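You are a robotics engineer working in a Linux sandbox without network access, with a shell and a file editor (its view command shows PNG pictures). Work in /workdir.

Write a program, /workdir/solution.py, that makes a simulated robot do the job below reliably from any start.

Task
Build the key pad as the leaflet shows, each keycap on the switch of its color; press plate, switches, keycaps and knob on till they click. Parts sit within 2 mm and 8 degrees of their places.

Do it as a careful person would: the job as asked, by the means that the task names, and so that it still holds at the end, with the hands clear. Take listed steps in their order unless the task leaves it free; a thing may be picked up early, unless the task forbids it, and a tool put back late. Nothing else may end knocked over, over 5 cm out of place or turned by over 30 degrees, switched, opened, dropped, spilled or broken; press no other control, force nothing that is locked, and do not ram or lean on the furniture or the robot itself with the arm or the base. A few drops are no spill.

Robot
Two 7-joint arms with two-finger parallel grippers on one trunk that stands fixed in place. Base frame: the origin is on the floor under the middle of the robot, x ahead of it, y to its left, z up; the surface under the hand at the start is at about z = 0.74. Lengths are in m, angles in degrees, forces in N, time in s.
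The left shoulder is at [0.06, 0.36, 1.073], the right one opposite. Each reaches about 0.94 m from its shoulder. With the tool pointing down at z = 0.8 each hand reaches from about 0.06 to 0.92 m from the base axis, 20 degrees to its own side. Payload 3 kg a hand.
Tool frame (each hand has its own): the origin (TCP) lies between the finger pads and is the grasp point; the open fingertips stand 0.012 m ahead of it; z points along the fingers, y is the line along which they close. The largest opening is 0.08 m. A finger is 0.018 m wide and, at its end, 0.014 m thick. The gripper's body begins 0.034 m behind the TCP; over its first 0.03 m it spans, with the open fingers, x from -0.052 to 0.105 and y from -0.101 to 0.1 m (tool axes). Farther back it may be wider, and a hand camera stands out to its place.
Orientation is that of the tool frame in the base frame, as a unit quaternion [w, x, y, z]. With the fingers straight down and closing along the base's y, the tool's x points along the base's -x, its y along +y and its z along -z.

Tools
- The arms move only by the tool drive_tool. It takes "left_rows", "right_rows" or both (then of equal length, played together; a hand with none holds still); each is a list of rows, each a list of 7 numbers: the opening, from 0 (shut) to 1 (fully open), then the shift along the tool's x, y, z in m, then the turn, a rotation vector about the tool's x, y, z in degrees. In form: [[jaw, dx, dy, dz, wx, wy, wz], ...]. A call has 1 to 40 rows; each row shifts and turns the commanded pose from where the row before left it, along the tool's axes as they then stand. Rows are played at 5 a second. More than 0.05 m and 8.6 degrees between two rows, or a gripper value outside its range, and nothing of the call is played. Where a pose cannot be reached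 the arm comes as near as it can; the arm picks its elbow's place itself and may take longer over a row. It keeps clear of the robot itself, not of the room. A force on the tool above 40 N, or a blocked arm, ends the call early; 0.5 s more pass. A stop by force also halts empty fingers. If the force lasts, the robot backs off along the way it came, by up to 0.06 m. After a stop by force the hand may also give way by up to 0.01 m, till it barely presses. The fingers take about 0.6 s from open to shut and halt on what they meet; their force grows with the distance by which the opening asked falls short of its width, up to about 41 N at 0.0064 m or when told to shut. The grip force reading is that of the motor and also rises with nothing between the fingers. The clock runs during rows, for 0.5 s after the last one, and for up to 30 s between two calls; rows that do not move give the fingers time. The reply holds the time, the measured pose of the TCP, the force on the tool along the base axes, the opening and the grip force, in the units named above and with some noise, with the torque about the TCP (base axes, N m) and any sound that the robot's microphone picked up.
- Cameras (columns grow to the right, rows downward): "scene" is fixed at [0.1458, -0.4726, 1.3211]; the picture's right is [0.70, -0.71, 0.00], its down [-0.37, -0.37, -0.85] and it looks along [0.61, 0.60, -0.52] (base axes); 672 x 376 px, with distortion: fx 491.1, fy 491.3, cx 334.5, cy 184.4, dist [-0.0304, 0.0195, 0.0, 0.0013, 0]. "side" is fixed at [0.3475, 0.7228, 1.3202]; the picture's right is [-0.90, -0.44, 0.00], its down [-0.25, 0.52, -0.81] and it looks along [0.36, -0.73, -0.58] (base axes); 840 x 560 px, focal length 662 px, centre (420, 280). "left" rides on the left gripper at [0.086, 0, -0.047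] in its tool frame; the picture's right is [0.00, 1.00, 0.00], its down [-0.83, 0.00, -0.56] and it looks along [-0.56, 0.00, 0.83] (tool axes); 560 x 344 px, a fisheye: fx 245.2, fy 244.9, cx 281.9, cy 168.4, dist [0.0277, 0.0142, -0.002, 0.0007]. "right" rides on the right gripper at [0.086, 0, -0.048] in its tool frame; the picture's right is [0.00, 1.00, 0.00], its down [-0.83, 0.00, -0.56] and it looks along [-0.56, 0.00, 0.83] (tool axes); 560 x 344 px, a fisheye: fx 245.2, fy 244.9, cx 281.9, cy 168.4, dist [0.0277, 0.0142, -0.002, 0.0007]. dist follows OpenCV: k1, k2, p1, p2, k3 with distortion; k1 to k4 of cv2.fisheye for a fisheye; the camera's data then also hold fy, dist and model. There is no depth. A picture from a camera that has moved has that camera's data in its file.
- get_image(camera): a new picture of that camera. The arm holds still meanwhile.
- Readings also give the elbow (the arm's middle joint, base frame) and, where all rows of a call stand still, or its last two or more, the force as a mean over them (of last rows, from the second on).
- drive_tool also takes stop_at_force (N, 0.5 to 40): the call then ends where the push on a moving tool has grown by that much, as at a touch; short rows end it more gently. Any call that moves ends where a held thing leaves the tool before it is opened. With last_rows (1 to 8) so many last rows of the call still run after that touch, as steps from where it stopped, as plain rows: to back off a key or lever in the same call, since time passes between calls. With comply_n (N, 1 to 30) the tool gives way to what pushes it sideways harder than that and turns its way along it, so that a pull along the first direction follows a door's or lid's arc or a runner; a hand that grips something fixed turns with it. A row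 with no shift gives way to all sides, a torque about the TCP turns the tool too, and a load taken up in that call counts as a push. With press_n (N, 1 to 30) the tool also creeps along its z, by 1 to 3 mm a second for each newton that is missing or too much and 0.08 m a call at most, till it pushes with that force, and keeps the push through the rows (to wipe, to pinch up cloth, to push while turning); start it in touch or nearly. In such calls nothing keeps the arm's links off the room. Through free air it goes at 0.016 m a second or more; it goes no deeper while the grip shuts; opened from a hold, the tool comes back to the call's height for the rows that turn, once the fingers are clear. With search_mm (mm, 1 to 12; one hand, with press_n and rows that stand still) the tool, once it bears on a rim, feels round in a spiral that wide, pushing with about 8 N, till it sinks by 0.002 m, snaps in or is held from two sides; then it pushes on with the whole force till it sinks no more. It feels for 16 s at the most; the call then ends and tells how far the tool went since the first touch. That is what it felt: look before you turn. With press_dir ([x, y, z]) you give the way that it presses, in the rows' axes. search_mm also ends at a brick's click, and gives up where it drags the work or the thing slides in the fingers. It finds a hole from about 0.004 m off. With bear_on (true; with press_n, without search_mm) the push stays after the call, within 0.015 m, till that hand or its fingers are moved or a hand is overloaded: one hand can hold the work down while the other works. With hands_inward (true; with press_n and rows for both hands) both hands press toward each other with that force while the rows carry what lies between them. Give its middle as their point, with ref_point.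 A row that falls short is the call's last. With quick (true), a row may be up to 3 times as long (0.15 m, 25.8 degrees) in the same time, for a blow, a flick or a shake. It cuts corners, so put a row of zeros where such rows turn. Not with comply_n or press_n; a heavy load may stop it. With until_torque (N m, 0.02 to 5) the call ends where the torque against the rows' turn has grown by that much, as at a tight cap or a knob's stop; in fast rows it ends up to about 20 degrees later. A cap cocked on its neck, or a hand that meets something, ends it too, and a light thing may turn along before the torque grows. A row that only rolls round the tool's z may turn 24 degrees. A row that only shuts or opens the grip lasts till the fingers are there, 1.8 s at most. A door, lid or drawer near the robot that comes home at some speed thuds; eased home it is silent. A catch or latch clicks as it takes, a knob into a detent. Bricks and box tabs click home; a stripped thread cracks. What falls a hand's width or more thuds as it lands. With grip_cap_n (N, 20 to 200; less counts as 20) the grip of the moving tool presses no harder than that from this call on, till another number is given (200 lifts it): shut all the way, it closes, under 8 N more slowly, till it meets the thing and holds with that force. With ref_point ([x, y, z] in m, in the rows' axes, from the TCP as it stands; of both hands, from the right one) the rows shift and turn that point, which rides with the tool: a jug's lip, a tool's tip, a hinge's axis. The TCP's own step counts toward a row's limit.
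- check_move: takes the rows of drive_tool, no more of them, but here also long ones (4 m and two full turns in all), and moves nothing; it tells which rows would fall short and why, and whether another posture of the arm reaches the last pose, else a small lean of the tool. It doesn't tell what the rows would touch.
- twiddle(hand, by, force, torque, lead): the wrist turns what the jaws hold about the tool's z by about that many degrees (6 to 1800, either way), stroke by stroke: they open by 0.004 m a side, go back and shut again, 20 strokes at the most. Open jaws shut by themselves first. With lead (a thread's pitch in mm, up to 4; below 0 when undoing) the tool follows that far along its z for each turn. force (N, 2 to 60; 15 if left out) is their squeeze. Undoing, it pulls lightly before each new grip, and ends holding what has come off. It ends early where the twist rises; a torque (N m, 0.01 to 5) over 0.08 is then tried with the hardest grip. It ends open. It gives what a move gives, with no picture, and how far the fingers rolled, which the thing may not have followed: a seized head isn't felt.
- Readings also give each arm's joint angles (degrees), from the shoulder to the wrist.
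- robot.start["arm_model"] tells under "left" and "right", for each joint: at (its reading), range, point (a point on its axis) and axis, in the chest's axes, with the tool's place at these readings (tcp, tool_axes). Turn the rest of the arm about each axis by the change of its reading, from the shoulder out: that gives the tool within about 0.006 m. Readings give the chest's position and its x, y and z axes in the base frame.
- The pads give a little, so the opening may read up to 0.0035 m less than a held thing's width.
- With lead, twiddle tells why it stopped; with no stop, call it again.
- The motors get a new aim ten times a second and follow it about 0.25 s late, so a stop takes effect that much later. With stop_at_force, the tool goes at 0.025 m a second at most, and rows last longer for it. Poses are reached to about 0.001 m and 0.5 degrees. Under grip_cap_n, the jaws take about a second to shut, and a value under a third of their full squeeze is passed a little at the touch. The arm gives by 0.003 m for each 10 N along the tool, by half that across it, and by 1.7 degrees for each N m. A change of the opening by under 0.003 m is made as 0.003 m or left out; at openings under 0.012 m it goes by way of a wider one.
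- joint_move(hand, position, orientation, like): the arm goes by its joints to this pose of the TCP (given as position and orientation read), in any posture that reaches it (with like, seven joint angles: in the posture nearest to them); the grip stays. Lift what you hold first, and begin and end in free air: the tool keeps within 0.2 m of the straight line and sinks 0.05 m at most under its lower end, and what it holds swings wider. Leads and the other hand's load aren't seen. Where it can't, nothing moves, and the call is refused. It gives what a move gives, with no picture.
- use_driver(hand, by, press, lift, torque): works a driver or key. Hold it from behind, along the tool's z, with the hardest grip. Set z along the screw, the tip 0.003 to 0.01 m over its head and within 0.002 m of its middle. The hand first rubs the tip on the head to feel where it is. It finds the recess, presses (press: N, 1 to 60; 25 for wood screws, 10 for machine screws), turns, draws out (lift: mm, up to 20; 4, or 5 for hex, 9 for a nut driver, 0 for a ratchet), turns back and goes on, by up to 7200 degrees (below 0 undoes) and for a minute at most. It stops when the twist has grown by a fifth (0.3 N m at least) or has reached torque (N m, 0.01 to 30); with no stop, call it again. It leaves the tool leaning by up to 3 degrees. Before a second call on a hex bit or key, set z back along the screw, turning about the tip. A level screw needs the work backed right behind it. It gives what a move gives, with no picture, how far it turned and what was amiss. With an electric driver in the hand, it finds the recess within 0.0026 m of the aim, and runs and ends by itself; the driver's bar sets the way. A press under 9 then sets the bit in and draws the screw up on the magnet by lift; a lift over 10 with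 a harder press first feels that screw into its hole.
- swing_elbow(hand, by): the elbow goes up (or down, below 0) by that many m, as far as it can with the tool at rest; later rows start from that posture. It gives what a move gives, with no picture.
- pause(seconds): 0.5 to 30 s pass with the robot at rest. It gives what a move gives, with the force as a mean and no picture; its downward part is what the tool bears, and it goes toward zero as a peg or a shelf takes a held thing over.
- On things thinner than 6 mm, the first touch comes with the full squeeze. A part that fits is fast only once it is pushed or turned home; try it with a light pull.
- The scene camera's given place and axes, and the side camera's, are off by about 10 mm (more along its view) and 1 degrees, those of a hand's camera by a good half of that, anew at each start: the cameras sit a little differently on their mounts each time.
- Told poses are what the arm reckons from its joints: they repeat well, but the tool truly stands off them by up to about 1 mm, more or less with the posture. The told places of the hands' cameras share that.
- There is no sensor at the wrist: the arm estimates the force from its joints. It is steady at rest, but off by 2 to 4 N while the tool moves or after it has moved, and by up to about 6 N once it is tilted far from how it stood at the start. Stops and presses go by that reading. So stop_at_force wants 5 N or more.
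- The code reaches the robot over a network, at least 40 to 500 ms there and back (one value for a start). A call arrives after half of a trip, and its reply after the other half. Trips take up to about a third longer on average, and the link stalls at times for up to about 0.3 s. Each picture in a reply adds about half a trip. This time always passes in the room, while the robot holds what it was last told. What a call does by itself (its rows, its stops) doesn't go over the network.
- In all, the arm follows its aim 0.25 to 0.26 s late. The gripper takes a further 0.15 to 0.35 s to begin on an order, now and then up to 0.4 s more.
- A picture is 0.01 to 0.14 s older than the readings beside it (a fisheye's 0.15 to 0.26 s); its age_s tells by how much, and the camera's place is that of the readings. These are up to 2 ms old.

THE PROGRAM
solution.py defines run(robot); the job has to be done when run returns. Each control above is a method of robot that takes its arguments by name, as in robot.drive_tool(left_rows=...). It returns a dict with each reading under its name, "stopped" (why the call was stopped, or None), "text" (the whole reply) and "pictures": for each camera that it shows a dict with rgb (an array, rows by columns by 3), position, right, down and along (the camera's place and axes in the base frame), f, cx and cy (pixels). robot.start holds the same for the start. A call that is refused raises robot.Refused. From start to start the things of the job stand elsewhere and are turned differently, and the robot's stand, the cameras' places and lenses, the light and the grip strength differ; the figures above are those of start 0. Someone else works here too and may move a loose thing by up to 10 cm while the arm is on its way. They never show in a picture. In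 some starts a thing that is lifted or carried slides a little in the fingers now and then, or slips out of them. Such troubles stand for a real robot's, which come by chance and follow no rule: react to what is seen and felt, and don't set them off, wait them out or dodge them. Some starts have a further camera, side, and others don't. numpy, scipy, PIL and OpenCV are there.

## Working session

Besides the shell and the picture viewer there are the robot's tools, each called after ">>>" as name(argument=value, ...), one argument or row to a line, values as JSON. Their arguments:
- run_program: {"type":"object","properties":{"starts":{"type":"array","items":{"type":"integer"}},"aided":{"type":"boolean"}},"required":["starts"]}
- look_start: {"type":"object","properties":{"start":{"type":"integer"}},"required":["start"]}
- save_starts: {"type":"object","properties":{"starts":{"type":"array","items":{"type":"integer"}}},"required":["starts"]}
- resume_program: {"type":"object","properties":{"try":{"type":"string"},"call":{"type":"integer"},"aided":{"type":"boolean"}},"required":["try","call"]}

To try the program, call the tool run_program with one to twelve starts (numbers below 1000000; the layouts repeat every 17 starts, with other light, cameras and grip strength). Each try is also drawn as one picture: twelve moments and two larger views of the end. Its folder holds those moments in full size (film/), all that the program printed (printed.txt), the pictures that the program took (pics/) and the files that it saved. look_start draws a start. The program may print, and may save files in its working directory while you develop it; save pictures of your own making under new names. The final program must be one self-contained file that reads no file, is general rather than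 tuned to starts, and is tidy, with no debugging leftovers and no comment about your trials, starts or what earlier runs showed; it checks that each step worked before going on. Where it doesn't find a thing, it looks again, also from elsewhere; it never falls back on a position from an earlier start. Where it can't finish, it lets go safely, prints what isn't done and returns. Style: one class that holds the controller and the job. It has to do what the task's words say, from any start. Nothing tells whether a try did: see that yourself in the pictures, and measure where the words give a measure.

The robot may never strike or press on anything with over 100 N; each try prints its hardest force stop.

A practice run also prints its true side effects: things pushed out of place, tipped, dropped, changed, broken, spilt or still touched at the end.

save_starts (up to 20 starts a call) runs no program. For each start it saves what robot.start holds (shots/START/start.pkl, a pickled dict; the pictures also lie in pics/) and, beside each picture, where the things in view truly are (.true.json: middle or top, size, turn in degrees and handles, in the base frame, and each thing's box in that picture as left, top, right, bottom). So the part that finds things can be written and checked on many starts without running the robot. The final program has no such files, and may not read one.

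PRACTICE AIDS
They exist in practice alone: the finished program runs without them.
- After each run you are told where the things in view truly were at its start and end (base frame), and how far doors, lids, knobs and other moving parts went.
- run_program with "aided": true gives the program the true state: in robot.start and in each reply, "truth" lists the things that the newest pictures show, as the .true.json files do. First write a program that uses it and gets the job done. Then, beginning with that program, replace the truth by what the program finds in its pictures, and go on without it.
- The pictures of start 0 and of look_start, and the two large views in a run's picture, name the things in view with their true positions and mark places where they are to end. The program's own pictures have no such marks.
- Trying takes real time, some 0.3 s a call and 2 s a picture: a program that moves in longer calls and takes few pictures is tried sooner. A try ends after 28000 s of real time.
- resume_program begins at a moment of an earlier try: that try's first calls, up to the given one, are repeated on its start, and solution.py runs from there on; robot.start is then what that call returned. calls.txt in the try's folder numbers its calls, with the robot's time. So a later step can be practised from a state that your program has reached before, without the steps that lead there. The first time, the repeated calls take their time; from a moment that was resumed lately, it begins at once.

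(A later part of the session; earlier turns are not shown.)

```bash
cd /workdir; cat dev/tr.sh; dev/tr.sh 086_start20 0 170 m 2>/dev/null | cut -c1-170 | head -190
```

```text
#!/bin/bash
# tr.sh run [from-call] [lines] [m]  (m: with motion lines)
f=/workdir/runs/$1/trace.txt
awk -v a=${2:-0} '{ if ($1 ~ /^[0-9]+$/) on=($1>=a); if (on) print }' $f | if [ -z "$4" ]; then grep -v ' \. [lr] '; else cat; fi | grep -v '< plan_grip' | sed -E 's/ +/ /g' | cut -c1-190 | head -${3:-40}
 2 2 624 > verify []
 2 2 624 > check_board []
 3 2 626 . l 3 [715.1 81.1 850.5] F [ 0.8 -1. 0.2] w0.0 
 4 3 626 < match plate <plate [717.77 117.75 765.61] y-87.5 t0.3 s0.98> (0.1s)
 5 3 628 . l 4 [738.9 147.3 850.7] F [-0.3 -0.6 0.1] w0.0 
 6 4 628 < match plate <plate [718.05 117.46 765.15] y-87.5 t0.1 s0.99> (0.1s)
 6 4 628 > force_back [<tool [719.99 70.31 785.67] y92.6 t180.0 s0.00>, [-42.96 999.08 -1.28], 0.0208]
 7 4 632 . l 12 [720.1 69.8 841.1] F [-0.2 -0.5 0. ] w33.0 
 8 4 634 . l 2 [720.2 70.5 810.4] F [ 1.2 -0.9 -0.8] w33.0 
 9 4 635 . l 3 [720.4 70.7 800.7] F [ 0.8 -0.5 0.2] w33.0 
 10 4 638 . l 8 [720. 71. 785.9] F [ 0.2 -1. 1. ] w33.0 
 11 4 640 . l 0 [720.2 71. 786. ] F [ 0.4 -1. 1. ] w20.3 
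 12 4 641 . l 0 [720.2 71. 786. ] F [ 0.2 -0.9 0.9] w20.0 
 13 4 643 . l 1 [720.2 71. 786. ] F [-1.6 -0.1 4.7] w20.0 
 14 4 644 . l 1 [720.2 71. 786. ] F [-0.7 -1.1 7.4] w20.0 
 15 4 645 . l 1 [720.2 71. 786. ] F [ 1. -4.7 9.6] w20.0 
 16 4 646 . l 1 [720.2 71.1 786. ] F [-2.7 -4.4 13.7] w20.0 
 17 4 647 . l 1 [720.1 71.1 785.9] F [ 2.3 -8.4 14.5] w20.0 
 18 4 648 . l 1 [720.2 71.2 785.9] F [-1.3 -8.4 18.6] w20.0 
 19 4 650 . l 1 [720.1 71.3 785.9] F [ 0. -11.6 20.6] w20.0 
 20 4 651 . l 1 [720.5 71.8 785. ] F [ -0.8 -13.5 23.1] w20.0 
 21 4 652 . l 1 [720.2 73.9 782.1] F [ 2.8 -15.9 21.9] w20.0 
 22 4 653 . l 1 [720.1 75.7 780.7] F [ -0.5 -11.8 22.4] w19.5 
 23 4 654 . l 1 [720.1 76.1 780.7] F [ -0.7 -14.7 24.7] w19.5 
 24 4 656 . l 1 [720.4 76.2 780.8] F [ 3.3 -17.9 24.8] w19.5 
 25 4 657 . l 1 [720.4 76.4 780.7] F [ -1.2 -19. 27.4] w19.5 
 26 4 657 * pause None [ 16. 52. 8. 84. -9. 44. -60.] -> [ 16. 52. 8. 84. -9. 44. -61.] [0.3 2.4 0.1]
 27 4 684 . l 1 [720.7 78.9 780.8] F [ 2.5 -17.9 26.8] w19.5 
 28 4 684 * pause None [ 16. 52. 8. 84. -9. 43. -61.] -> [ 16. 52. 8. 84. -9. 43. -61.] [-0.3 2.4 -0.3]
 29 4 712 . l 8 [720.5 81.3 780.6] F [-2.4 1.5 4.1] w19.5 
 30 4 714 . l 0 [720.5 81.4 780.6] F [0.3 0.3 0.4] w32.5 
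 31 4 716 . l 5 [720.6 80.8 808.9] F [ 0.9 -1.2 -1.6] w32.5 
 31 4 716 ! check_board RuntimeError('the board has jammed off its place')
 31 4 716 > recover []
 31 4 716 > check_board []
 32 4 719 . l 12 [715.1 81.1 880.5] F [ 0.8 -1.4 -0.2] w32.5 
 33 4 721 . l 2 [714.7 81.7 851.2] F [ 0.3 -1.6 -0.5] w32.5 
 34 5 721 < match plate <plate [718.24 123.29 765.09] y-87.3 t0.4 s1.00> (0.1s)
 35 5 723 . l 4 [740.1 152.3 850. ] F [-0.2 -1. -0.6] w32.5 
 36 6 723 < match plate <plate [717.89 123.52 765.25] y-87.4 t0.1 s0.98> (0.1s)
 36 6 723 > force_back [<tool [720.11 76. 785.57] y92.6 t180.0 s0.00>, [-45.44 998.97 -0.94], 0.0208]
 37 6 726 . l 12 [720.3 75.9 839.1] F [ 0.7 -0.7 0.1] w32.5 
 38 6 728 . l 2 [720.2 76.7 811.3] F [-0.1 -0.2 0.1] w32.5 
 39 6 730 . l 3 [720. 75.6 800.6] F [ 0.3 -0.7 0.5] w32.5 
 40 6 733 . l 8 [719.9 75.4 785.2] F [ 0.2 -0.6 0.5] w32.5 
 41 6 735 . l 0 [720. 75.4 785.3] F [ 0.2 -0.4 0.6] w19.8 
 42 6 736 . l 0 [720. 75.4 785.3] F [-0. -0.4 0.6] w19.5 
 43 6 737 . l 1 [720. 75.4 785.3] F [-1.8 0.4 4.4] w19.5 
 44 6 738 . l 1 [720. 75.4 785.3] F [-1. -0.7 7.1] w19.5 
 45 6 740 . l 1 [720. 75.4 785.3] F [ 0.6 -4.3 9.3] w19.5 
 46 6 741 . l 1 [720. 75.4 785.3] F [-2.8 -3.5 13.2] w19.5 
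 47 6 742 . l 1 [719.9 75.5 785.2] F [ 2. -7.7 14. ] w19.5 
 48 6 743 . l 1 [720. 75.6 785.2] F [-1.8 -7.6 18.2] w19.5 
 49 6 744 . l 1 [719.9 75.7 785.2] F [ 1.7 -10.5 19.8] w19.5 
 50 6 746 . l 1 [719.9 75.8 785.1] F [ 1.4 -14.6 22.6] w19.5 
 51 6 747 . l 1 [719.6 76.1 785. ] F [ 2.1 -15.6 25.2] w19.5 
 52 6 747 * pause None [ 16. 52. 9. 84. -9. 44. -59.] -> [ 16. 52. 8. 84. -9. 44. -59.] [0.3 1.8 0.1]
 53 6 774 . l 1 [719.8 78. 785.1] F [ 1. -15.4 27.3] w19.5 
 54 6 774 * pause None [ 16. 52. 9. 84. -9. 44. -59.] -> [ 16. 52. 8. 84. -9. 44. -60.] [ 0.3 1.9 -0.3]
 55 6 800 . l 1 [720. 80.1 784.5] F [ 2.1 -14.5 26.6] w19.5 
 56 6 800 * pause None [ 16. 52. 8. 85. -9. 43. -60.] -> [ 16. 51. 9. 85. -9. 43. -60.] [ 0. 2. -0.1]
 57 6 827 . l 1 [720. 82.2 784.4] F [ 1.9 -14.3 26.6] w19.5 
 58 6 827 * pause None [ 16. 51. 9. 85. -9. 43. -60.] -> [ 15. 51. 9. 85. -9. 43. -60.] [-0.2 1.7 -0.1]
 59 6 855 . l 7 [719.8 84.8 782.3] F [-1.9 0.9 0.8] w19.5 
 60 6 857 . l 0 [720.8 83.9 783.5] F [-0.3 0.2 0.3] w32.5 
 61 6 859 . l 5 [720.3 83.7 813.5] F [0.1 0.1 1. ] w32.5 
 61 6 859 ! check_board RuntimeError('the board has jammed off its place')
 61 6 859 > recover []
 61 6 859 > check_board []
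 62 6 862 . l 13 [715.3 87. 880.6] F [ 0.4 -1.5 -0.4] w32.5 
 63 6 864 . l 2 [715.8 87.5 849.6] F [ 1.2 -1.4 -1.2] w32.5 
 64 7 864 < match plate <plate [717.63 131.02 765.18] y-87.6 t0.4 s0.99> (0.1s)
 65 7 866 . l 4 [738.9 160.5 850.5] F [-0.7 -1.7 -1.2] w32.5 
 66 8 866 < match plate <plate [717.44 131.02 765.2 ] y-87.8 t0.1 s0.98> (0.1s)
 66 8 866 > force_back [<tool [719.33 83.7 785.53] y92.3 t180.0 s0.00>, [-38.93 999.24 -1.09], 0.0208]
 67 8 870 . l 13 [719.3 84. 840. ] F [ 0.4 -0. 0.7] w32.5 
 68 8 872 . l 2 [719.5 84. 810.9] F [ 1.4 -0.9 -0.9] w32.5 
 69 8 873 . l 3 [719.5 83.8 801.6] F [-0.3 -1.1 0. ] w32.5 
 70 8 874 . l 1 [719.6 84. 800.7] F [-0.3 -1.5 0. ] w32.5 
 71 8 877 . l 8 [719.5 83.9 784.9] F [ 0.7 -2. 0.8] w32.5 
 72 8 879 . l 0 [719.6 83.9 785.1] F [ 0.8 -2.1 0.9] w19.8 
 73 8 881 . l 0 [719.6 83.9 785.1] F [ 0.7 -2.1 0.9] w19.5 
 74 8 882 . l 1 [719.7 83.9 785.1] F [-1.2 -1.4 4.6] w19.5 
 75 8 883 . l 1 [719.7 83.9 785.1] F [-0.2 -2.4 7.4] w19.5 
 76 8 884 . l 1 [719.7 83.9 785.1] F [-1.3 -4.1 10.4] w19.5 
 77 8 885 . l 1 [719.7 83.9 785.1] F [-0.2 -5.4 13.3] w19.5 
 78 8 887 . l 1 [719.7 84. 785. ] F [-1.4 -7. 16.5] w19.5 
 79 8 888 . l 1 [719.7 84.1 785. ] F [ 0.1 -10.5 18.7] w19.5 
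 80 8 889 . l 1 [719.6 84.1 785. ] F [ 0.5 -11.3 21.5] w19.5 
 81 8 890 . l 1 [719.6 84.3 784.9] F [ 1.2 -14.4 23.6] w19.5 
 82 8 891 . l 1 [719.7 84.3 784.9] F [ -1.7 -14.6 26. ] w19.5 
 83 8 891 * pause None [ 16. 51. 9. 85. -9. 43. -60.] -> [ 15. 51. 9. 85. -9. 43. -61.] [0.3 1.5 0. ]
 84 8 918 . l 1 [719.9 86. 784.8] F [ 1.5 -15. 26.4] w19.5 
 85 8 918 * pause None [ 15. 51. 9. 85. -9. 43. -61.] -> [ 15. 51. 8. 86. -9. 43. -61.] [-0.3 1.7 -0.1]
 86 8 945 . l 1 [719.6 87.8 784.6] F [ 4.6 -17. 25.8] w19.5 
 87 8 945 * pause None [ 15. 51. 9. 86. -9. 43. -61.] -> [ 15. 51. 8. 86. -9. 43. -61.] [0. 1.7 0.1]
 88 8 972 . l 1 [719.5 89.7 784.7] F [ 3. -17.4 26.6] w19.5 
 89 8 972 * pause None [ 15. 51. 9. 86. -9. 42. -61.] -> [ 15. 51. 9. 86. -9. 42. -61.] [ 0. 1.8 -0.1]
 90 8 998 . l 1 [719.5 91.6 784.6] F [ 0.2 -15.3 27.6] w19.5 
 91 8 998 * pause None [ 15. 51. 9. 86. -9. 42. -61.] -> [ 15. 51. 8. 86. -9. 42. -61.] [ 0.2 1.8 -0.2]
 92 8 1026 . l 7 [719.8 93.3 784.4] F [1.9 0.2 2.6] w19.5 
 93 8 1029 . l 0 [719.7 91.9 784.1] F [ 0.2 -0.5 1.3] w32.5 
 94 8 1031 . l 5 [719.3 91.7 813.8] F [ 0.1 -1.2 -1.6] w32.5 
 94 8 1031 ! check_board RuntimeError('the board has jammed off its place')
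 94 8 1031 > recover []
 94 8 1031 > check_board []
 95 8 1034 . l 13 [715.3 95.2 879.6] F [ 0.6 -0.5 0.1] w32.5 
 96 8 1036 . l 2 [715.5 94.6 850.8] F [ 0.8 -0.3 -0.1] w32.5 
 97 9 1036 < match plate <plate [717.57 140.14 765.43] y-87.8 t0.3 s1.00> (0.1s)
 98 9 1038 . l 4 [738.5 170. 849.8] F [ 0.2 -0.3 -1.3] w32.5 
 99 10 1038 < match plate <plate [717.09 140. 765.44] y-87.8 t0.2 s0.98> (0.1s)
 99 10 1038 > force_back [<tool [718.98 92.99 785.81] y92.2 t180.0 s0.00>, [-38.43 999.26 -0.92], 0.0208]
 100 10 1042 . l 13 [718.9 93. 840.7] F [ 0.3 -1.6 0.2] w32.5 
 101 10 1044 . l 2 [718.4 93.4 810.8] F [-0.1 -1.2 -1.2] w32.5 
 102 10 1045 . l 3 [719.8 93.3 801.1] F [-0.7 -1.1 -0.4] w32.5 
 103 10 1046 . l 1 [718.4 93.4 801.2] F [-0.7 -0.8 -0.2] w32.5 
 104 10 1049 . l 8 [719.4 92.9 786.2] F [0.1 0.4 0.4] w32.5 
 105 10 1051 . l 0 [719.5 92.9 786.3] F [0.1 0.4 0.2] w19.8 
 106 10 1052 . l 0 [719.5 92.9 786.3] F [0. 0.5 0. ] w19.5 
 107 10 1054 . l 1 [719.6 92.9 786.3] F [-1.8 1.3 3.8] w19.5 
 108 10 1055 . l 1 [719.5 92.9 786.3] F [-1. 0.3 6.6] w19.5 
 109 10 1056 . l 1 [719.5 93. 786.3] F [ 0.8 -3.2 8.9] w19.5 
 110 10 1057 . l 1 [719.5 93. 786.3] F [-0.2 -5. 12.1] w19.5 
 111 10 1058 . l 1 [719.5 93.1 786.3] F [-1.2 -6.6 15.5] w19.5 
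 112 10 1060 . l 1 [719.5 93.2 786.2] F [ 0.1 -9.9 18. ] w19.5 
 113 10 1061 . l 1 [719.5 93.3 786.2] F [ 0.5 -10.6 21. ] w19.5 
 114 10 1062 . l 1 [719.4 93.9 785.3] F [ -0.4 -12.1 23.2] w19.5 
 115 10 1063 . l 1 [719.4 94.2 785.1] F [ -1.6 -14. 26.2] w19.5 
 116 10 1063 * pause None [ 15. 51. 9. 86. -9. 43. -61.] -> [ 15. 51. 9. 86. -9. 43. -62.] [ 0.3 1.8 -0.1]
 117 10 1090 . l 1 [719.6 96.1 785. ] F [ 2.6 -15.1 24.9] w19.5 
 118 10 1091 . l 1 [719.6 96.4 784.9] F [ 0.4 -17.9 26.6] w19.5 
 119 10 1091 * pause None [ 14. 50. 9. 86. -9. 43. -62.] -> [ 14. 51. 9. 86. -9. 43. -62.] [-0.2 4.6 -3.8]
 120 10 1119 . l 6 [719.4 101. 781.1] F [-0.5 0.3 1.5] w19.5 
 121 10 1121 . l 0 [719.4 101. 781.1] F [-0.6 0.1 1.2] w32.5 
 122 10 1123 . l 5 [719.5 100.9 811.2] F [ 0.5 0.5 -1.2] w32.5 
 122 10 1123 ! check_board RuntimeError('the board has jammed off its place')
 122 10 1123 > recover []
 122 10 1123 > check_board []
 123 10 1126 . l 13 [715.5 103.6 879.7] F [-0.2 -1.6 0.8] w32.5 
 124 10 1128 . l 2 [715.5 103.6 851.2] F [ 0.7 -1.2 -0.6] w32.5 
 125 11 1128 < match plate <plate [716.9 144.41 765.15] y-88.1 t0.3 s1.00> (0.1s)
 126 11 1130 . l 4 [737.2 175.4 849.7] F [0.4 0.3 1.2] w32.5 
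 127 12 1130 < match plate <plate [717.09 144.39 765.38] y-88.0 t0.1 s0.98> (0.1s)
 127 12 1130 > force_back [<tool [718.62 97.04 785.53] y92.0 t180.0 s0.00>, [-34.54 999.4 0.13], 0.0208]
 128 12 1134 . l 13 [718.5 96.4 841. ] F [ 0.2 -0.5 -0.5] w32.5 
 129 12 1136 . l 2 [718.7 96.6 810.2] F [ 1.6 -1.2 -0.1] w32.5 
 130 12 1137 . l 3 [718.8 96.9 800.5] F [ 0.1 0.2 -0.2] w32.5 
 131 12 1140 . l 8 [719. 97. 785.] F [ 0. -0.9 2.3] w32.5 
 132 12 1142 . l 0 [719. 97. 785.1] F [ 0.1 -1.1 2.6] w19.8 
 133 12 1143 . l 0 [719. 97. 785.1] F [ 0. -1.1 2.6] w19.5 
 134 12 1144 . l 1 [719.1 97. 785.1] F [-1.8 -0.3 6.4] w19.5 
 135 12 1146 . l 1 [719. 97. 785.1] F [-0. -3.9 8.8] w19.5 
 136 12 1147 . l 1 [719. 97. 785.1] F [ 1.2 -5. 11.7] w19.5 
 137 12 1148 . l 1 [719. 97.1 785.1] F [ 0.1 -6.6 14.8] w19.5 
 138 12 1149 . l 1 [719. 97.1 785.1] F [-1.5 -8.2 18.2] w19.5 
 139 12 1150 . l 1 [719. 97.2 785. ] F [ -0.7 -11.4 20.4] w19.5 
 140 12 1152 . l 1 [719. 97.4 785. ] F [ 0.2 -14.8 22.7] w19.5 
 141 12 1153 . l 1 [719. 97.5 785. ] F [ -3.6 -14.7 26.8] w19.5 
 142 12 1153 * pause None [ 14. 50. 9. 86. -9. 43. -62.] -> [ 14. 50. 9. 87. -9. 43. -62.] [0.5 1.4 0. ]
 143 12 1180 . l 1 [719.5 99. 785. ] F [ 0.6 -16.1 25.4] w19.5 
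 144 12 1180 * pause None [ 14. 50. 9. 87. -9. 43. -62.] -> [ 14. 50. 9. 87. -9. 42. -62.] [-0.2 1.5 -0.1]
 145 12 1206 . l 1 [719.2 100.6 784.9] F [ 2.1 -17.4 26.2] w19.5 
 146 12 1206 * pause None [ 14. 50. 9. 87. -9. 42. -62.] -> [ 14. 50. 9. 87. -9. 42. -62.] [-0.2 2. 0. ]
 147 12 1233 . l 1 [719. 102.7 784.9] F [ 0. -16.1 27. ] w19.5 
 148 12 1233 * pause None [ 14. 50. 9. 87. -9. 42. -62.] -> [ 14. 50. 9. 88. -9. 42. -62.] [ 0.1 1.5 -0.2]
 149 12 1260 . l 1 [719. 104.3 784.7] F [ 2.3 -17.8 26.2] w19.5 
 150 12 1260 * pause None [ 14. 50. 9. 88. -9. 42. -62.] -> [ 14. 50. 9. 88. -9. 42. -62.] [ 0.1 2. -0.1]
 151 12 1270 . l 7 [722.4 95.1 801.3] F [ 0. -0.4 -5.7] w19.5 
 152 12 1272 . l 0 [722.4 95.1 801.3] F [ 0.2 -0.7 -1.6] w32.5 
 153 12 1274 . l 5 [722.6 95.2 830.8] F [ 0.8 -1.2 -1.9] w32.5 
```

```bash
cd /workdir; sed -n 1,200p src/e_move.py
```

```text
# ---------------------------------------------------------------------------- the robot and its job

class KeyPadBuilder:
    """Controls the robot and builds the key pad. A step that goes wrong raises RuntimeError."""

    def __init__(self, robot):
        self.robot = robot
        self.readings = dict(robot.start)
        self.arms = [describe_arm(name, robot.start) for name in ("left", "right")]
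        self.arm, self.builder, self.helper = self.arms[0], *self.arms
        self.fixed_cameras = [name for name in ("scene", "side") if name in robot.start["pictures"]]
        self.things = {"table": body("table", TABLE * UP)}
        self.pad = "base"
        self.colours = []
        self.todo = ["the whole pad"]
        self.bad_grips, self.tries, self.doubted, self.jam = [], 0, False, 0
        self.clicks, self.pops, self.spent = 0, 0, Counter()
        self.chance = np.random.default_rng(0)

    # ------------------------------------------------------------------------ moving

    def tool(self):
        w, x, y, z = self.readings[self.arm.name + "_orientation"]
        return body("tool", self.readings[self.arm.name + "_position"], Rotation.from_quat([x, y, z, w]).as_matrix())

    def width(self):
        return self.readings[self.arm.name + "_gripper_width"]

    def force(self):
        name = self.arm.name
        return np.array(self.readings.get(name + "_mean force", self.readings[name + "_ft_force"]))

    def call(self, control, **arguments):
        """Uses a control of the robot; counts the clicks of parts going home and the pops of parts coming loose."""
        reply = getattr(self.robot, control)(**arguments)
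        heard = " ".join(line for line in reply["text"].splitlines() if line.startswith("heard"))
        self.clicks += heard.count("snap") + heard.count("click")
        self.pops += heard.count("pop")
        return reply

    def play(self, poses, rest, **options):
        """Drives the hand through the poses, then rests for some rows; tells whether a force stopped it."""
        rows, last = [], self.tool()
        for pose in poses + [poses[-1] if poses else last] * rest:
            step = relative(pose, last)
            rows.append([self.arm.jaw, *step.p.tolist(), *np.degrees(turn_of(step.R)).tolist()])
            last = pose
        for first in range(0, len(rows), 40):
            self.readings = self.call("drive_tool", **{self.arm.name + "_rows": rows[first:first + 40]}, **options)
            stopped = self.readings["stopped"]
            if stopped and "left the tool" in stopped:
                self.note_loss()
            if stopped:
                return True
        return False

    def note_loss(self):
        """The held part has left the fingers: it is to be looked for under them."""
        if self.arm.held:
            part = placed(self.arm.held, self.tool())
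            part.p[2], part.R = TABLE + 3 * MM, rot("z", yaw_of(part.R))
            self.things[part.name], self.arm.held = part, None
            raise RuntimeError(f"the {part.name} has slipped out of the fingers")

    def go(self, goal, step=10 * MM, rest=2, **options):
        """A short straight move. It is made in whole millimetres, as the arm rounds its aim to them."""
        start = self.tool()
        R = goal.R if norm(turn_of(start.R.T @ goal.R)) > 0.007 else start.R
        end = body("tool", start.p + np.round(goal.p - start.p, 3), R)
        return self.play(between(self.arm, start, end, step, 6), rest, **options)

    def shift(self, way, **options):
        tool = self.tool()
        return self.go(body("tool", tool.p + way, tool.R), **options)

    def settle(self, goal):
        """Comes as near to a pose as the arm can aim."""
        for leeway in (0.6, 0.6, 0.6, 0.7, 0.8, 1):
            if self.go(goal, 5 * MM):
                raise RuntimeError("the hand has met something on its way")
            if np.abs(self.tool().p - goal.p).max() < leeway * MM:
                return

    def set_jaw(self, opening, rest=5):
        self.arm.jaw = float(np.clip(opening / OPENING, 0, 1))
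        self.play([], rest)

    def obstacles(self, *but):
        return stack(boxes_of(*(part for name, thing in self.things.items() if name not in but
                                for part in with_load(thing))))

    def in_reach(self, arm, pose, obstacles, stretch=STRETCH, passing=False):
        """Whether an arm can take a pose, or just pass it, with its links and the gripper's body clear of all."""
        if is_too_far(arm, pose, stretch):
            return False
        stand = posture(arm, pose)
        at_ease = stand.bend > 0.05 and arm.twist[0] + 8 < stand.twist < arm.twist[1] - 8
        return (stand.stretch < stretch and (passing or at_ease)
                and clearance([box(pose, *corners) for corners in HAND_BULK] + stand.links, obstacles, 5 * MM) > 4 * MM)

    def held_boxes(self, pose):
        return boxes_of(placed(self.arm.held, pose)) if self.arm.held else []

    def front_boxes(self, pose, play):
        """The room that the fingers take if they open by some play, with what they hold."""
        return finger_boxes(pose, self.width(), self.width() + play) + self.held_boxes(pose)

    def is_free(self, pose, obstacles, passing=False):
        """Whether the hand can take or pass a pose, with room to spare for its fingers and what they hold."""
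        boxes = self.front_boxes(pose, max(self.arm.jaw * OPENING - self.width(), 0))
        return (lowest(boxes) > TABLE + 25 * MM and clearance(boxes, obstacles, 8 * MM) > 7 * MM
                and self.in_reach(self.arm, pose, obstacles, STRETCH + 0.012 * passing, passing))

    def raise_elbow(self):
        """The elbow strays as the hand turns: this brings it back up, clear of the leaflet."""
        if norm(self.readings[self.arm.name + "_elbow"] - posture(self.arm, self.tool()).elbow) > 40 * MM:
            self.readings = self.call("swing_elbow", hand=self.arm.name, by=0.3)

    def travel(self, goal, rest=4):
        """Goes up as far as is needed, across, and down to a pose."""
        arm, start, obstacles = self.arm, self.tool(), self.obstacles()
        turning = abs(posture(arm, goal).twist - posture(arm, start).twist) > 45
        for level in np.arange(min(start.p[2], goal.p[2]), PARK[2] + 0.05, 8 * MM):
            a, b = (body("tool", [*pose.p[:2], max(pose.p[2], level)], pose.R) for pose in (start, goal))
            if all(self.is_free(pose, obstacles, passing=True) for pose in between(arm, a, b, 10 * MM, 6)[::-1]):
                break
        else:
            raise RuntimeError("there is no free way for the hand")
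        stops = [start, raised(a, 0.03 * turning), raised(b, 0.03 * turning), goal]
        legs = [between(arm, first, last, 0.015 if arm.held else 0.035, 7.5) + [last]
                if norm(last.p - first.p) > 1e-4 or first is stops[1] else [] for first, last in zip(stops, stops[1:])]
        for poses, rows in ((legs[0] + legs[1], 1), (legs[2], rest - 1)) if turning else ((sum(legs, []), rest - 1),):
            if self.play(poses, rows):
                raise RuntimeError("the hand has met something on its way")
            if rows == 1:
                self.raise_elbow()
        miss = relative(self.tool(), goal)
        if norm(miss.p) > 6 * MM or norm(turn_of(miss.R)) > 0.05:
            raise RuntimeError("the hand has not reached its aim")

    def park(self):
        self.travel(body("tool", PARK * [1, self.arm.side, 1], TOOL_DOWN), rest=2)

    def use(self, arm):
        """Lets one arm work; the other one makes room."""
        if arm is not self.arm:
            self.park()
            self.arm = arm
            self.things["table"].p[2] = arm.level or TABLE
```

```bash
cd /workdir; cat dev/t_pops.py; cd dev; python3 t_pops.py 084 2>&1 | head -60; ls ../runs | tail -60 | tr '\n' ' '
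```

```text
import sys,glob,re
for f in sorted(sum([glob.glob(f'/workdir/runs/{p}*/trace.txt') for p in sys.argv[1:]],[])):
    L=open(f).read().split('\n');cur='';step='';out=[];n=0
    for i,l in enumerate(L):
        m=re.search(r'< pick None <([a-z ]+) \[',l) or re.search(r'> (?:finish|review) \[<?([a-z ]+)',l)
        if m: cur=m.group(1)
        m=re.search(r'([<>]) (feel_in|push|press|force_back|line_up|take|centre_board)',l)
        if m: step=m.group(1)+m.group(2)
        if 'pop' in l: out.append('   '+cur+' '+step+' | '+re.sub(' +',' ',l)[:100])
    print(f.split('/')[-2],'keycaps',sum('pick None' in l and 'keycap' in l for l in L));print('\n'.join(out)) if out else 0
084_start36 keycaps 0
084_start37 keycaps 0
084_start38 keycaps 0
084_start39 keycaps 0
084_start41 keycaps 0
   plate <push |  811 129 1687 . r 0 [ 679.7 -153.1 786.9] F [-0.8 -1.6 1.1] w19.0 ['heard: pop'] 
   green keycap  >push | 1236 167 2599 . r 1 [ 632.3 -120.6 793.1] F [-3.2 -0.7 31.1] w0.0 ['heard: pop'] 
084_start42 keycaps 0
084_start43 keycaps 0
084_start44 keycaps 0
084_start45 keycaps 0
084_start46 keycaps 0
   plate <push |  830 126 1581 . r 5 [ 682.6 -119.6 813.1] F [-0.6 0. -0.6] w18.5 ['heard: pop'] 
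   plate <push |  956 141 1854 . r 0 [ 707.4 -109.9 786.6] F [-1.8 -1.2 0.4] w18.7 ['heard: pop'] 
072_start26 072_start33 072_start8 073_start0 073_start13 073_start16 073_start19 073_start2 073_start25 073_start26 073_start8 074_start0 074_start13 074_start16 074_start19 074_start2 074_start25 074_start26 074_start8 075_start20 075_start21 075_start24 075_start26 075_start28 075_start30 075_start31 075_start32 075_start35 075_start40 076_start20 076_start21 076_start24 076_start26 076_start35 076_start8 077_start13 077_start16 077_start20 077_start21 077_start24 077_start26 077_start3 077_start35 078_start20 079_start20 080_start21 081_start21 082_start20 083_start20 084_start36 084_start37 084_start38 084_start39 084_start41 084_start42 084_start43 084_start44 084_start45 084_start46 086_start20 
```

```bash
cd /workdir; dev/tr.sh 084_start41 790 60 m; echo ......; dev/tr.sh 084_start46 812 40 m; echo ....;  dev/tr.sh 084_start46 940 30 m
```

```text
 790 128 1646 . r 0 [672.1 75.2 782.1] F [-1.7 0.3 -0.3] w17.2 
 790 128 1646 < pick None <orange keycap [ 0.32 0. 14.5 ] y-90.0 t179.8 s0.00> (0.1s)
 790 128 1646 > insert []
 790 128 1646 > line_up []
 791 128 1651 . r 22 [ 678.7 -153.4 849.9] F [-0.9 0.2 0.6] w17.2 
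 792 128 1651 * swing_elbow right [ 32. 33. -15. 110. 36. 31. 20.] -> [ 32. 33. -15. 110. 36. 31. 20.] [ 0. 0.1 -0.2]
 793 128 1654 . r 4 [ 679.6 -153. 820.5] F [-0.5 -0.8 -0.1] w17.2 
 794 129 1654 < track plate True <plate [ 698.31 -143.37 764.31] y-30.5 t0.4 s0.88> (0.1s)
 794 129 1654 < line_up <tool [ 678.05 -153.17 785.03] y149.6 t165.1 s0.00> (0.2s)
 794 129 1654 > feel_in [<tool [ 678.05 -153.17 785.03] y149.6 t165.1 s0.00>, True]
 795 129 1657 . r 6 [ 676.9 -153.6 794.4] F [-1.6 -0.5 -0.4] w17.2 
 796 129 1659 . r 1 [ 678.4 -153.4 794.7] F [-1.3 -0.7 0.1] w17.2 
 797 129 1660 . r 1 [ 678.3 -153.2 793.3] F [-1.4 -1. -0. ] w17.2 
 798 129 1661 . r 1 [ 678.4 -153. 794.5] F [-1.3 -1.2 0.1] w17.2 
 799 129 1664 . r 6 [ 679.3 -153.3 788.2] F [-1.6 -1.9 6.9] w17.2 stopped in row 8 (right hand): the force on the tool changed
 800 129 1667 . r 11 [ 679.3 -153.4 788. ] F [-0.6 -0.5 2.8] w17.2 
 801 129 1668 . r 2 [ 679.5 -153.9 787.8] F [-2.6 -1.4 8.1] w17.2 
 802 129 1673 . r 19 [ 679.5 -153.7 788.1] F [-1.4 -0.8 4.8] w17.2 
 803 129 1675 . r 2 [ 679.3 -153.8 786.7] F [-2.7 -1.7 9. ] w17.2 
 804 129 1676 . r 1 [ 679.2 -153.6 786.5] F [-0.6 -1.3 5.3] w17.2 
 804 129 1676 < feel_in True (0.0s)
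 804 129 1676 > push [<tool [ 678.05 -153.17 785.03] y149.6 t165.1 s0.00>]
 805 129 1677 . r 0 [ 679.2 -153.6 786.5] F [-0.7 -1.3 5.3] w17.2 
 806 129 1679 . r 1 [ 679.3 -153.6 786.5] F [-1.9 -1.8 9. ] w17.2 
 807 129 1680 . r 1 [ 679.4 -153.5 786.1] F [-3.4 -2. 12.4] w17.2 
 808 129 1681 . r 1 [ 679.4 -153.4 786. ] F [-2.3 -2.6 14. ] w17.2 
 809 129 1683 . r 1 [ 679.4 -153.5 785.8] F [-2.5 -1.3 17.3] w17.2 
 810 129 1684 . r 2 [ 679.5 -153.4 786. ] F [-0.4 -1.5 5.6] w17.2 
 810 129 1684 < push False (0.0s)
 811 129 1687 . r 0 [ 679.7 -153.1 786.9] F [-0.8 -1.6 1.1] w19.0 ['heard: pop'] 
 812 129 1689 . r 5 [ 679.6 -153.5 811.3] F [ 0. -0.9 -1.4] w19.0 
 812 129 1689 > take [orange keycap]
 812 129 1689 > inspect [orange keycap, 18.69]
 813 129 1693 . r 8 [ 742.7 -177.1 827.8] F [-2.4 0.5 0.1] w36.0 
 815 130 1696 . r 4 [ 691.4 -103.6 826.5] F [-0.4 -0.2 -0.4] w36.0 
 816 131 1696 < track left tray True <tray [709.82 46.3 740.08] y-0.0 t0.1 s1.00> (0.0s)
 816 131 1696 < scan 
 <orange keycap [ 680.88 -149.17 772.2 ] y60.8 t0.0 s0.95> (6.1s)
 816 131 1696 < inspect (6.2s)
 816 131 1696 < track plate True <plate [ 699.48 -142.98 764.51] y-30.9 t0.1 s0.81> (0.2s)
 816 131 1696 < is_seated orange keycap True (0.2s)
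 816 131 1696 > finish [orange keycap]
 816 131 1696 > press [<orange keycap [ 680.88 -149.17 772.2 ] y60.8 t0.0 s0.95>]
 817 131 1705 . r 10 [ 680.1 -149.5 843.2] F [-2.7 0.5 -0.8] w0.0 
 818 131 1705 * swing_elbow right [ 40. 38. -23. 102. 21. 44. 37.] -> [ 33. 37. -15. 103. 14. 43. 41.] [0.1 0.2 0.2]
 819 131 1709 . r 2 [ 680.8 -149.6 813.3] F [-0.5 0.2 -1.5] w0.0 
 820 131 1711 . r 4 [ 681.4 -149.7 797.6] F [-1.4 -0.7 -0.8] w0.0 
 821 131 1712 . r 1 [ 680.6 -148.2 797.6] F [-1.5 -0.4 -0.7] w0.0 
 822 131 1713 . r 1 [ 679.8 -149.1 797.5] F [-1.1 -0.5 -0.6] w0.0 
 823 131 1715 . r 1 [ 681. -149.7 797.3] F [-1.3 -0.9 -0.7] w0.0 
 824 131 1716 . r 2 [ 680.4 -148.2 794.8] F [-1.6 -0.8 -0.1] w0.0 
 824 131 1716 > push [<tool [ 680.65 -149.16 793.35] y149.1 t180.0 s0.00>, 2]
 825 131 1717 . r 0 [ 680.5 -148.2 794.8] F [-1.6 -0.7 -0.1] w0.0 
 826 131 1719 . r 1 [ 680.6 -148.2 794.7] F [-2.7 -1.3 3.1] w0.0 
 827 131 1720 . r 1 [ 680.7 -148.2 794.6] F [-4.8 -1.9 7.1] w0.0 
 828 131 1721 . r 1 [ 680.6 -148.2 794.5] F [-3.2 -1.5 10.1] w0.0 
 829 131 1723 . r 1 [ 680.7 -148.1 794.3] F [-4.6 -2. 13.9] w0.0 
 830 131 1724 . r 1 [ 680.6 -148.1 793.5] F [-3.8 -2.9 16.4] w0.0 ['heard: snap'] 
 831 131 1725 . r 1 [ 680.5 -148.3 793.4] F [-1.3 -0.2 18.9] w0.0 
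 832 131 1727 . r 1 [ 680.6 -148.2 793.4] F [-4.3 -2.1 23.2] w0.0 
......
 812 125 1554 . r 0 [672.8 74. 757.7] F [-0.4 -0.2 -1.8] w17.3 
 813 125 1555 . r 5 [672.7 73.8 782.1] F [-1. 0.4 -1.8] w17.3 
 814 125 1557 . r 0 [672.7 73.9 782.1] F [-1.3 0.4 -2. ] w16.9 
 814 125 1557 < pick None <purple keycap [ 0.04 0. 14.6 ] y-90.0 t179.8 s0.00> (0.1s)
 814 125 1557 > insert []
 814 125 1557 > line_up []
 815 125 1561 . r 15 [ 683.6 -120.7 819.7] F [-0.2 0.3 -0.4] w16.9 
 816 126 1561 < track plate True <plate [ 698.19 -132.01 764.5 ] y-167.8 t0.1 s0.90> (0.1s)
 816 126 1561 < line_up <tool [ 682.29 -120.03 785.7 ] y-77.8 t179.9 s0.00> (0.2s)
 816 126 1561 > feel_in [<tool [ 682.29 -120.03 785.7 ] y-77.8 t179.9 s0.00>, False]
 817 126 1564 . r 6 [ 682.7 -119.7 792.6] F [ 0. -0. -0.5] w16.9 
 818 126 1565 . r 4 [ 683. -120.1 786.9] F [-1.6 0.5 -0.1] w16.9 
 819 126 1566 . r 1 [ 682.4 -120.1 787.8] F [-0.6 -0.6 -1.4] w16.9 
 819 126 1566 < feel_in True (0.0s)
 819 126 1566 > push [<tool [ 682.29 -120.03 785.7 ] y-77.8 t179.9 s0.00>]
 820 126 1567 . r 0 [ 682.4 -120.1 787.8] F [-1.9 -0.5 -0.6] w16.9 
 821 126 1568 . r 1 [ 682.4 -120.3 786.6] F [-1.9 0. 0.3] w16.9 
 822 126 1570 . r 1 [ 682.7 -120.2 786.4] F [-2.1 -0.3 2.7] w16.9 
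 823 126 1571 . r 1 [ 682.8 -120.1 786.4] F [-3. -2.3 6.6] w16.9 
 824 126 1572 . r 1 [ 682.9 -120.1 786.2] F [-4.8 -3.4 10.3] w16.9 
 825 126 1573 . r 1 [ 682.8 -120.2 786.1] F [-3.2 -0.4 13.1] w16.9 
 826 126 1574 . r 1 [ 682.8 -120.1 786.1] F [-4.9 -1. 16.8] w16.9 
 827 126 1575 . r 1 [ 682.9 -120.4 784.7] F [-4.4 -2.9 18.6] w16.9 ['heard: snap'] 
 828 126 1577 . r 3 [ 682.9 -120.2 784.7] F [ 1.6 -1.8 -1.2] w16.9 
 828 126 1577 < push True (0.0s)
 829 126 1579 . r 0 [ 682.9 -120.2 784.8] F [-0.6 -0.2 -0.5] w18.7 
 830 126 1581 . r 5 [ 682.6 -119.6 813.1] F [-0.6 0. -0.6] w18.5 ['heard: pop'] 
 830 126 1581 > take [orange keycap]
 831 126 1586 . r 18 [ 560. -520.3 1110.6] F [-0.4 0.5 0.1] w18.5 
 832 126 1587 . r 2 [ 560.3 -519.6 1079.3] F [ 0.7 -0.5 -0.9] w18.5 
 832 126 1587 > inspect [orange keycap, -24.65]
 833 126 1592 . l 20 [743.4 -22.6 797.3] F [-0.2 0.3 0.6] w36.0 
 835 127 1595 . l 11 [789.3 69.5 828.2] F [-0.2 0.2 0.1] w36.0 
 836 127 1596 . l 2 [787.6 70. 798.9] F [ 0.4 -0.4 -0.1] w36.0 
 837 128 1596 < track left tray True <tray [711.4 95.14 739.63] y-0.0 t0.2 s0.97> (0.0s)
 837 128 1596 < scan 
 <orange keycap [796.92 22.69 743.07] y39.5 t0.0 s0.89> (1.7s)
 837 128 1596 < inspect (1.8s)
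 837 128 1596 > make_room [orange keycap]
 837 128 1596 > shove [orange keycap]
....
 940 141 1827 . r 1 [ 706.9 -109.1 794.6] F [-0.3 -0.5 -1.2] w16.7 
 941 141 1828 . r 1 [ 707.8 -109.8 794.4] F [-1.2 -0.3 -0.7] w16.7 
 942 141 1830 . r 1 [ 706.7 -110.3 794.5] F [-0.9 0.1 -1.3] w16.7 
 943 141 1832 . r 6 [ 707.5 -110.4 787.6] F [ 0.6 -0.3 4.4] w16.7 
 944 141 1835 . r 11 [ 707.2 -110.4 787.7] F [ 3.5 -1.2 2.3] w16.7 
 945 141 1836 . r 2 [ 707.3 -110.2 787.4] F [ 1.9 -2.2 7.4] w16.7 
 946 141 1841 . r 19 [ 707. -110.3 787.5] F [-0.4 -1.1 4. ] w16.7 
 947 141 1842 . r 2 [ 707.1 -110.1 787.1] F [-1.4 -1.6 8.7] w16.7 
 948 141 1843 . r 1 [ 707. -110.2 787.3] F [-0.6 -1.4 5.9] w16.7 
 948 141 1843 < feel_in True (0.0s)
 948 141 1843 > push [<tool [ 707.08 -109.71 785.21] y-167.4 t165.1 s0.00>]
 949 141 1844 . r 0 [ 707. -110.2 787.3] F [-0.6 -1.4 6. ] w16.7 
 950 141 1845 . r 1 [ 707.1 -110. 787.1] F [-1.5 -1.6 8.8] w16.7 
 951 141 1846 . r 1 [ 707.3 -109.7 786. ] F [-3. -1.8 10. ] w16.7 
 952 141 1848 . r 1 [ 707.1 -109.7 786. ] F [-0.5 -2.7 12.2] w16.7 
 953 141 1849 . r 1 [ 707.2 -109.7 785.8] F [-1.4 -3.4 15.7] w16.7 
 954 141 1850 . r 1 [ 707.6 -110. 785.2] F [-4.2 -5.3 19.8] w16.7 ['heard: snap'] 
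 955 141 1851 . r 3 [ 707.7 -110. 785.4] F [-4. -3.5 6.7] w16.7 
 955 141 1851 < push True (0.0s)
 956 141 1854 . r 0 [ 707.4 -109.9 786.6] F [-1.8 -1.2 0.4] w18.7 ['heard: pop'] 
 957 141 1856 . r 5 [ 707.1 -110.1 809.8] F [-0.1 0.7 -1.3] w18.7 
 957 141 1856 > take [knob]
 957 141 1856 > inspect [knob, 66.06]
 958 141 1860 . r 15 [685.4 100.6 830.7] F [-0.4 -0.5 -1.5] w35.6 
 959 141 1861 . r 2 [686.1 100. 801.4] F [ 0.2 -0.1 -1.1] w35.6 
 961 142 1867 . r 25 [644.5 165.8 830.9] F [-0.4 -0. -2. ] w35.6 
 962 142 1868 . r 2 [643.5 165. 801.3] F [-0. 0.5 -0.6] w35.6 
 963 143 1868 < track left tray True <tray [710.11 94.91 739.68] y-0.0 t0.1 s0.98> (0.0s)
 963 143 1868 < scan 
 <knob [710.12 162.61 744.19] y56.8 t0.0 s0.86> (0.2s)
```

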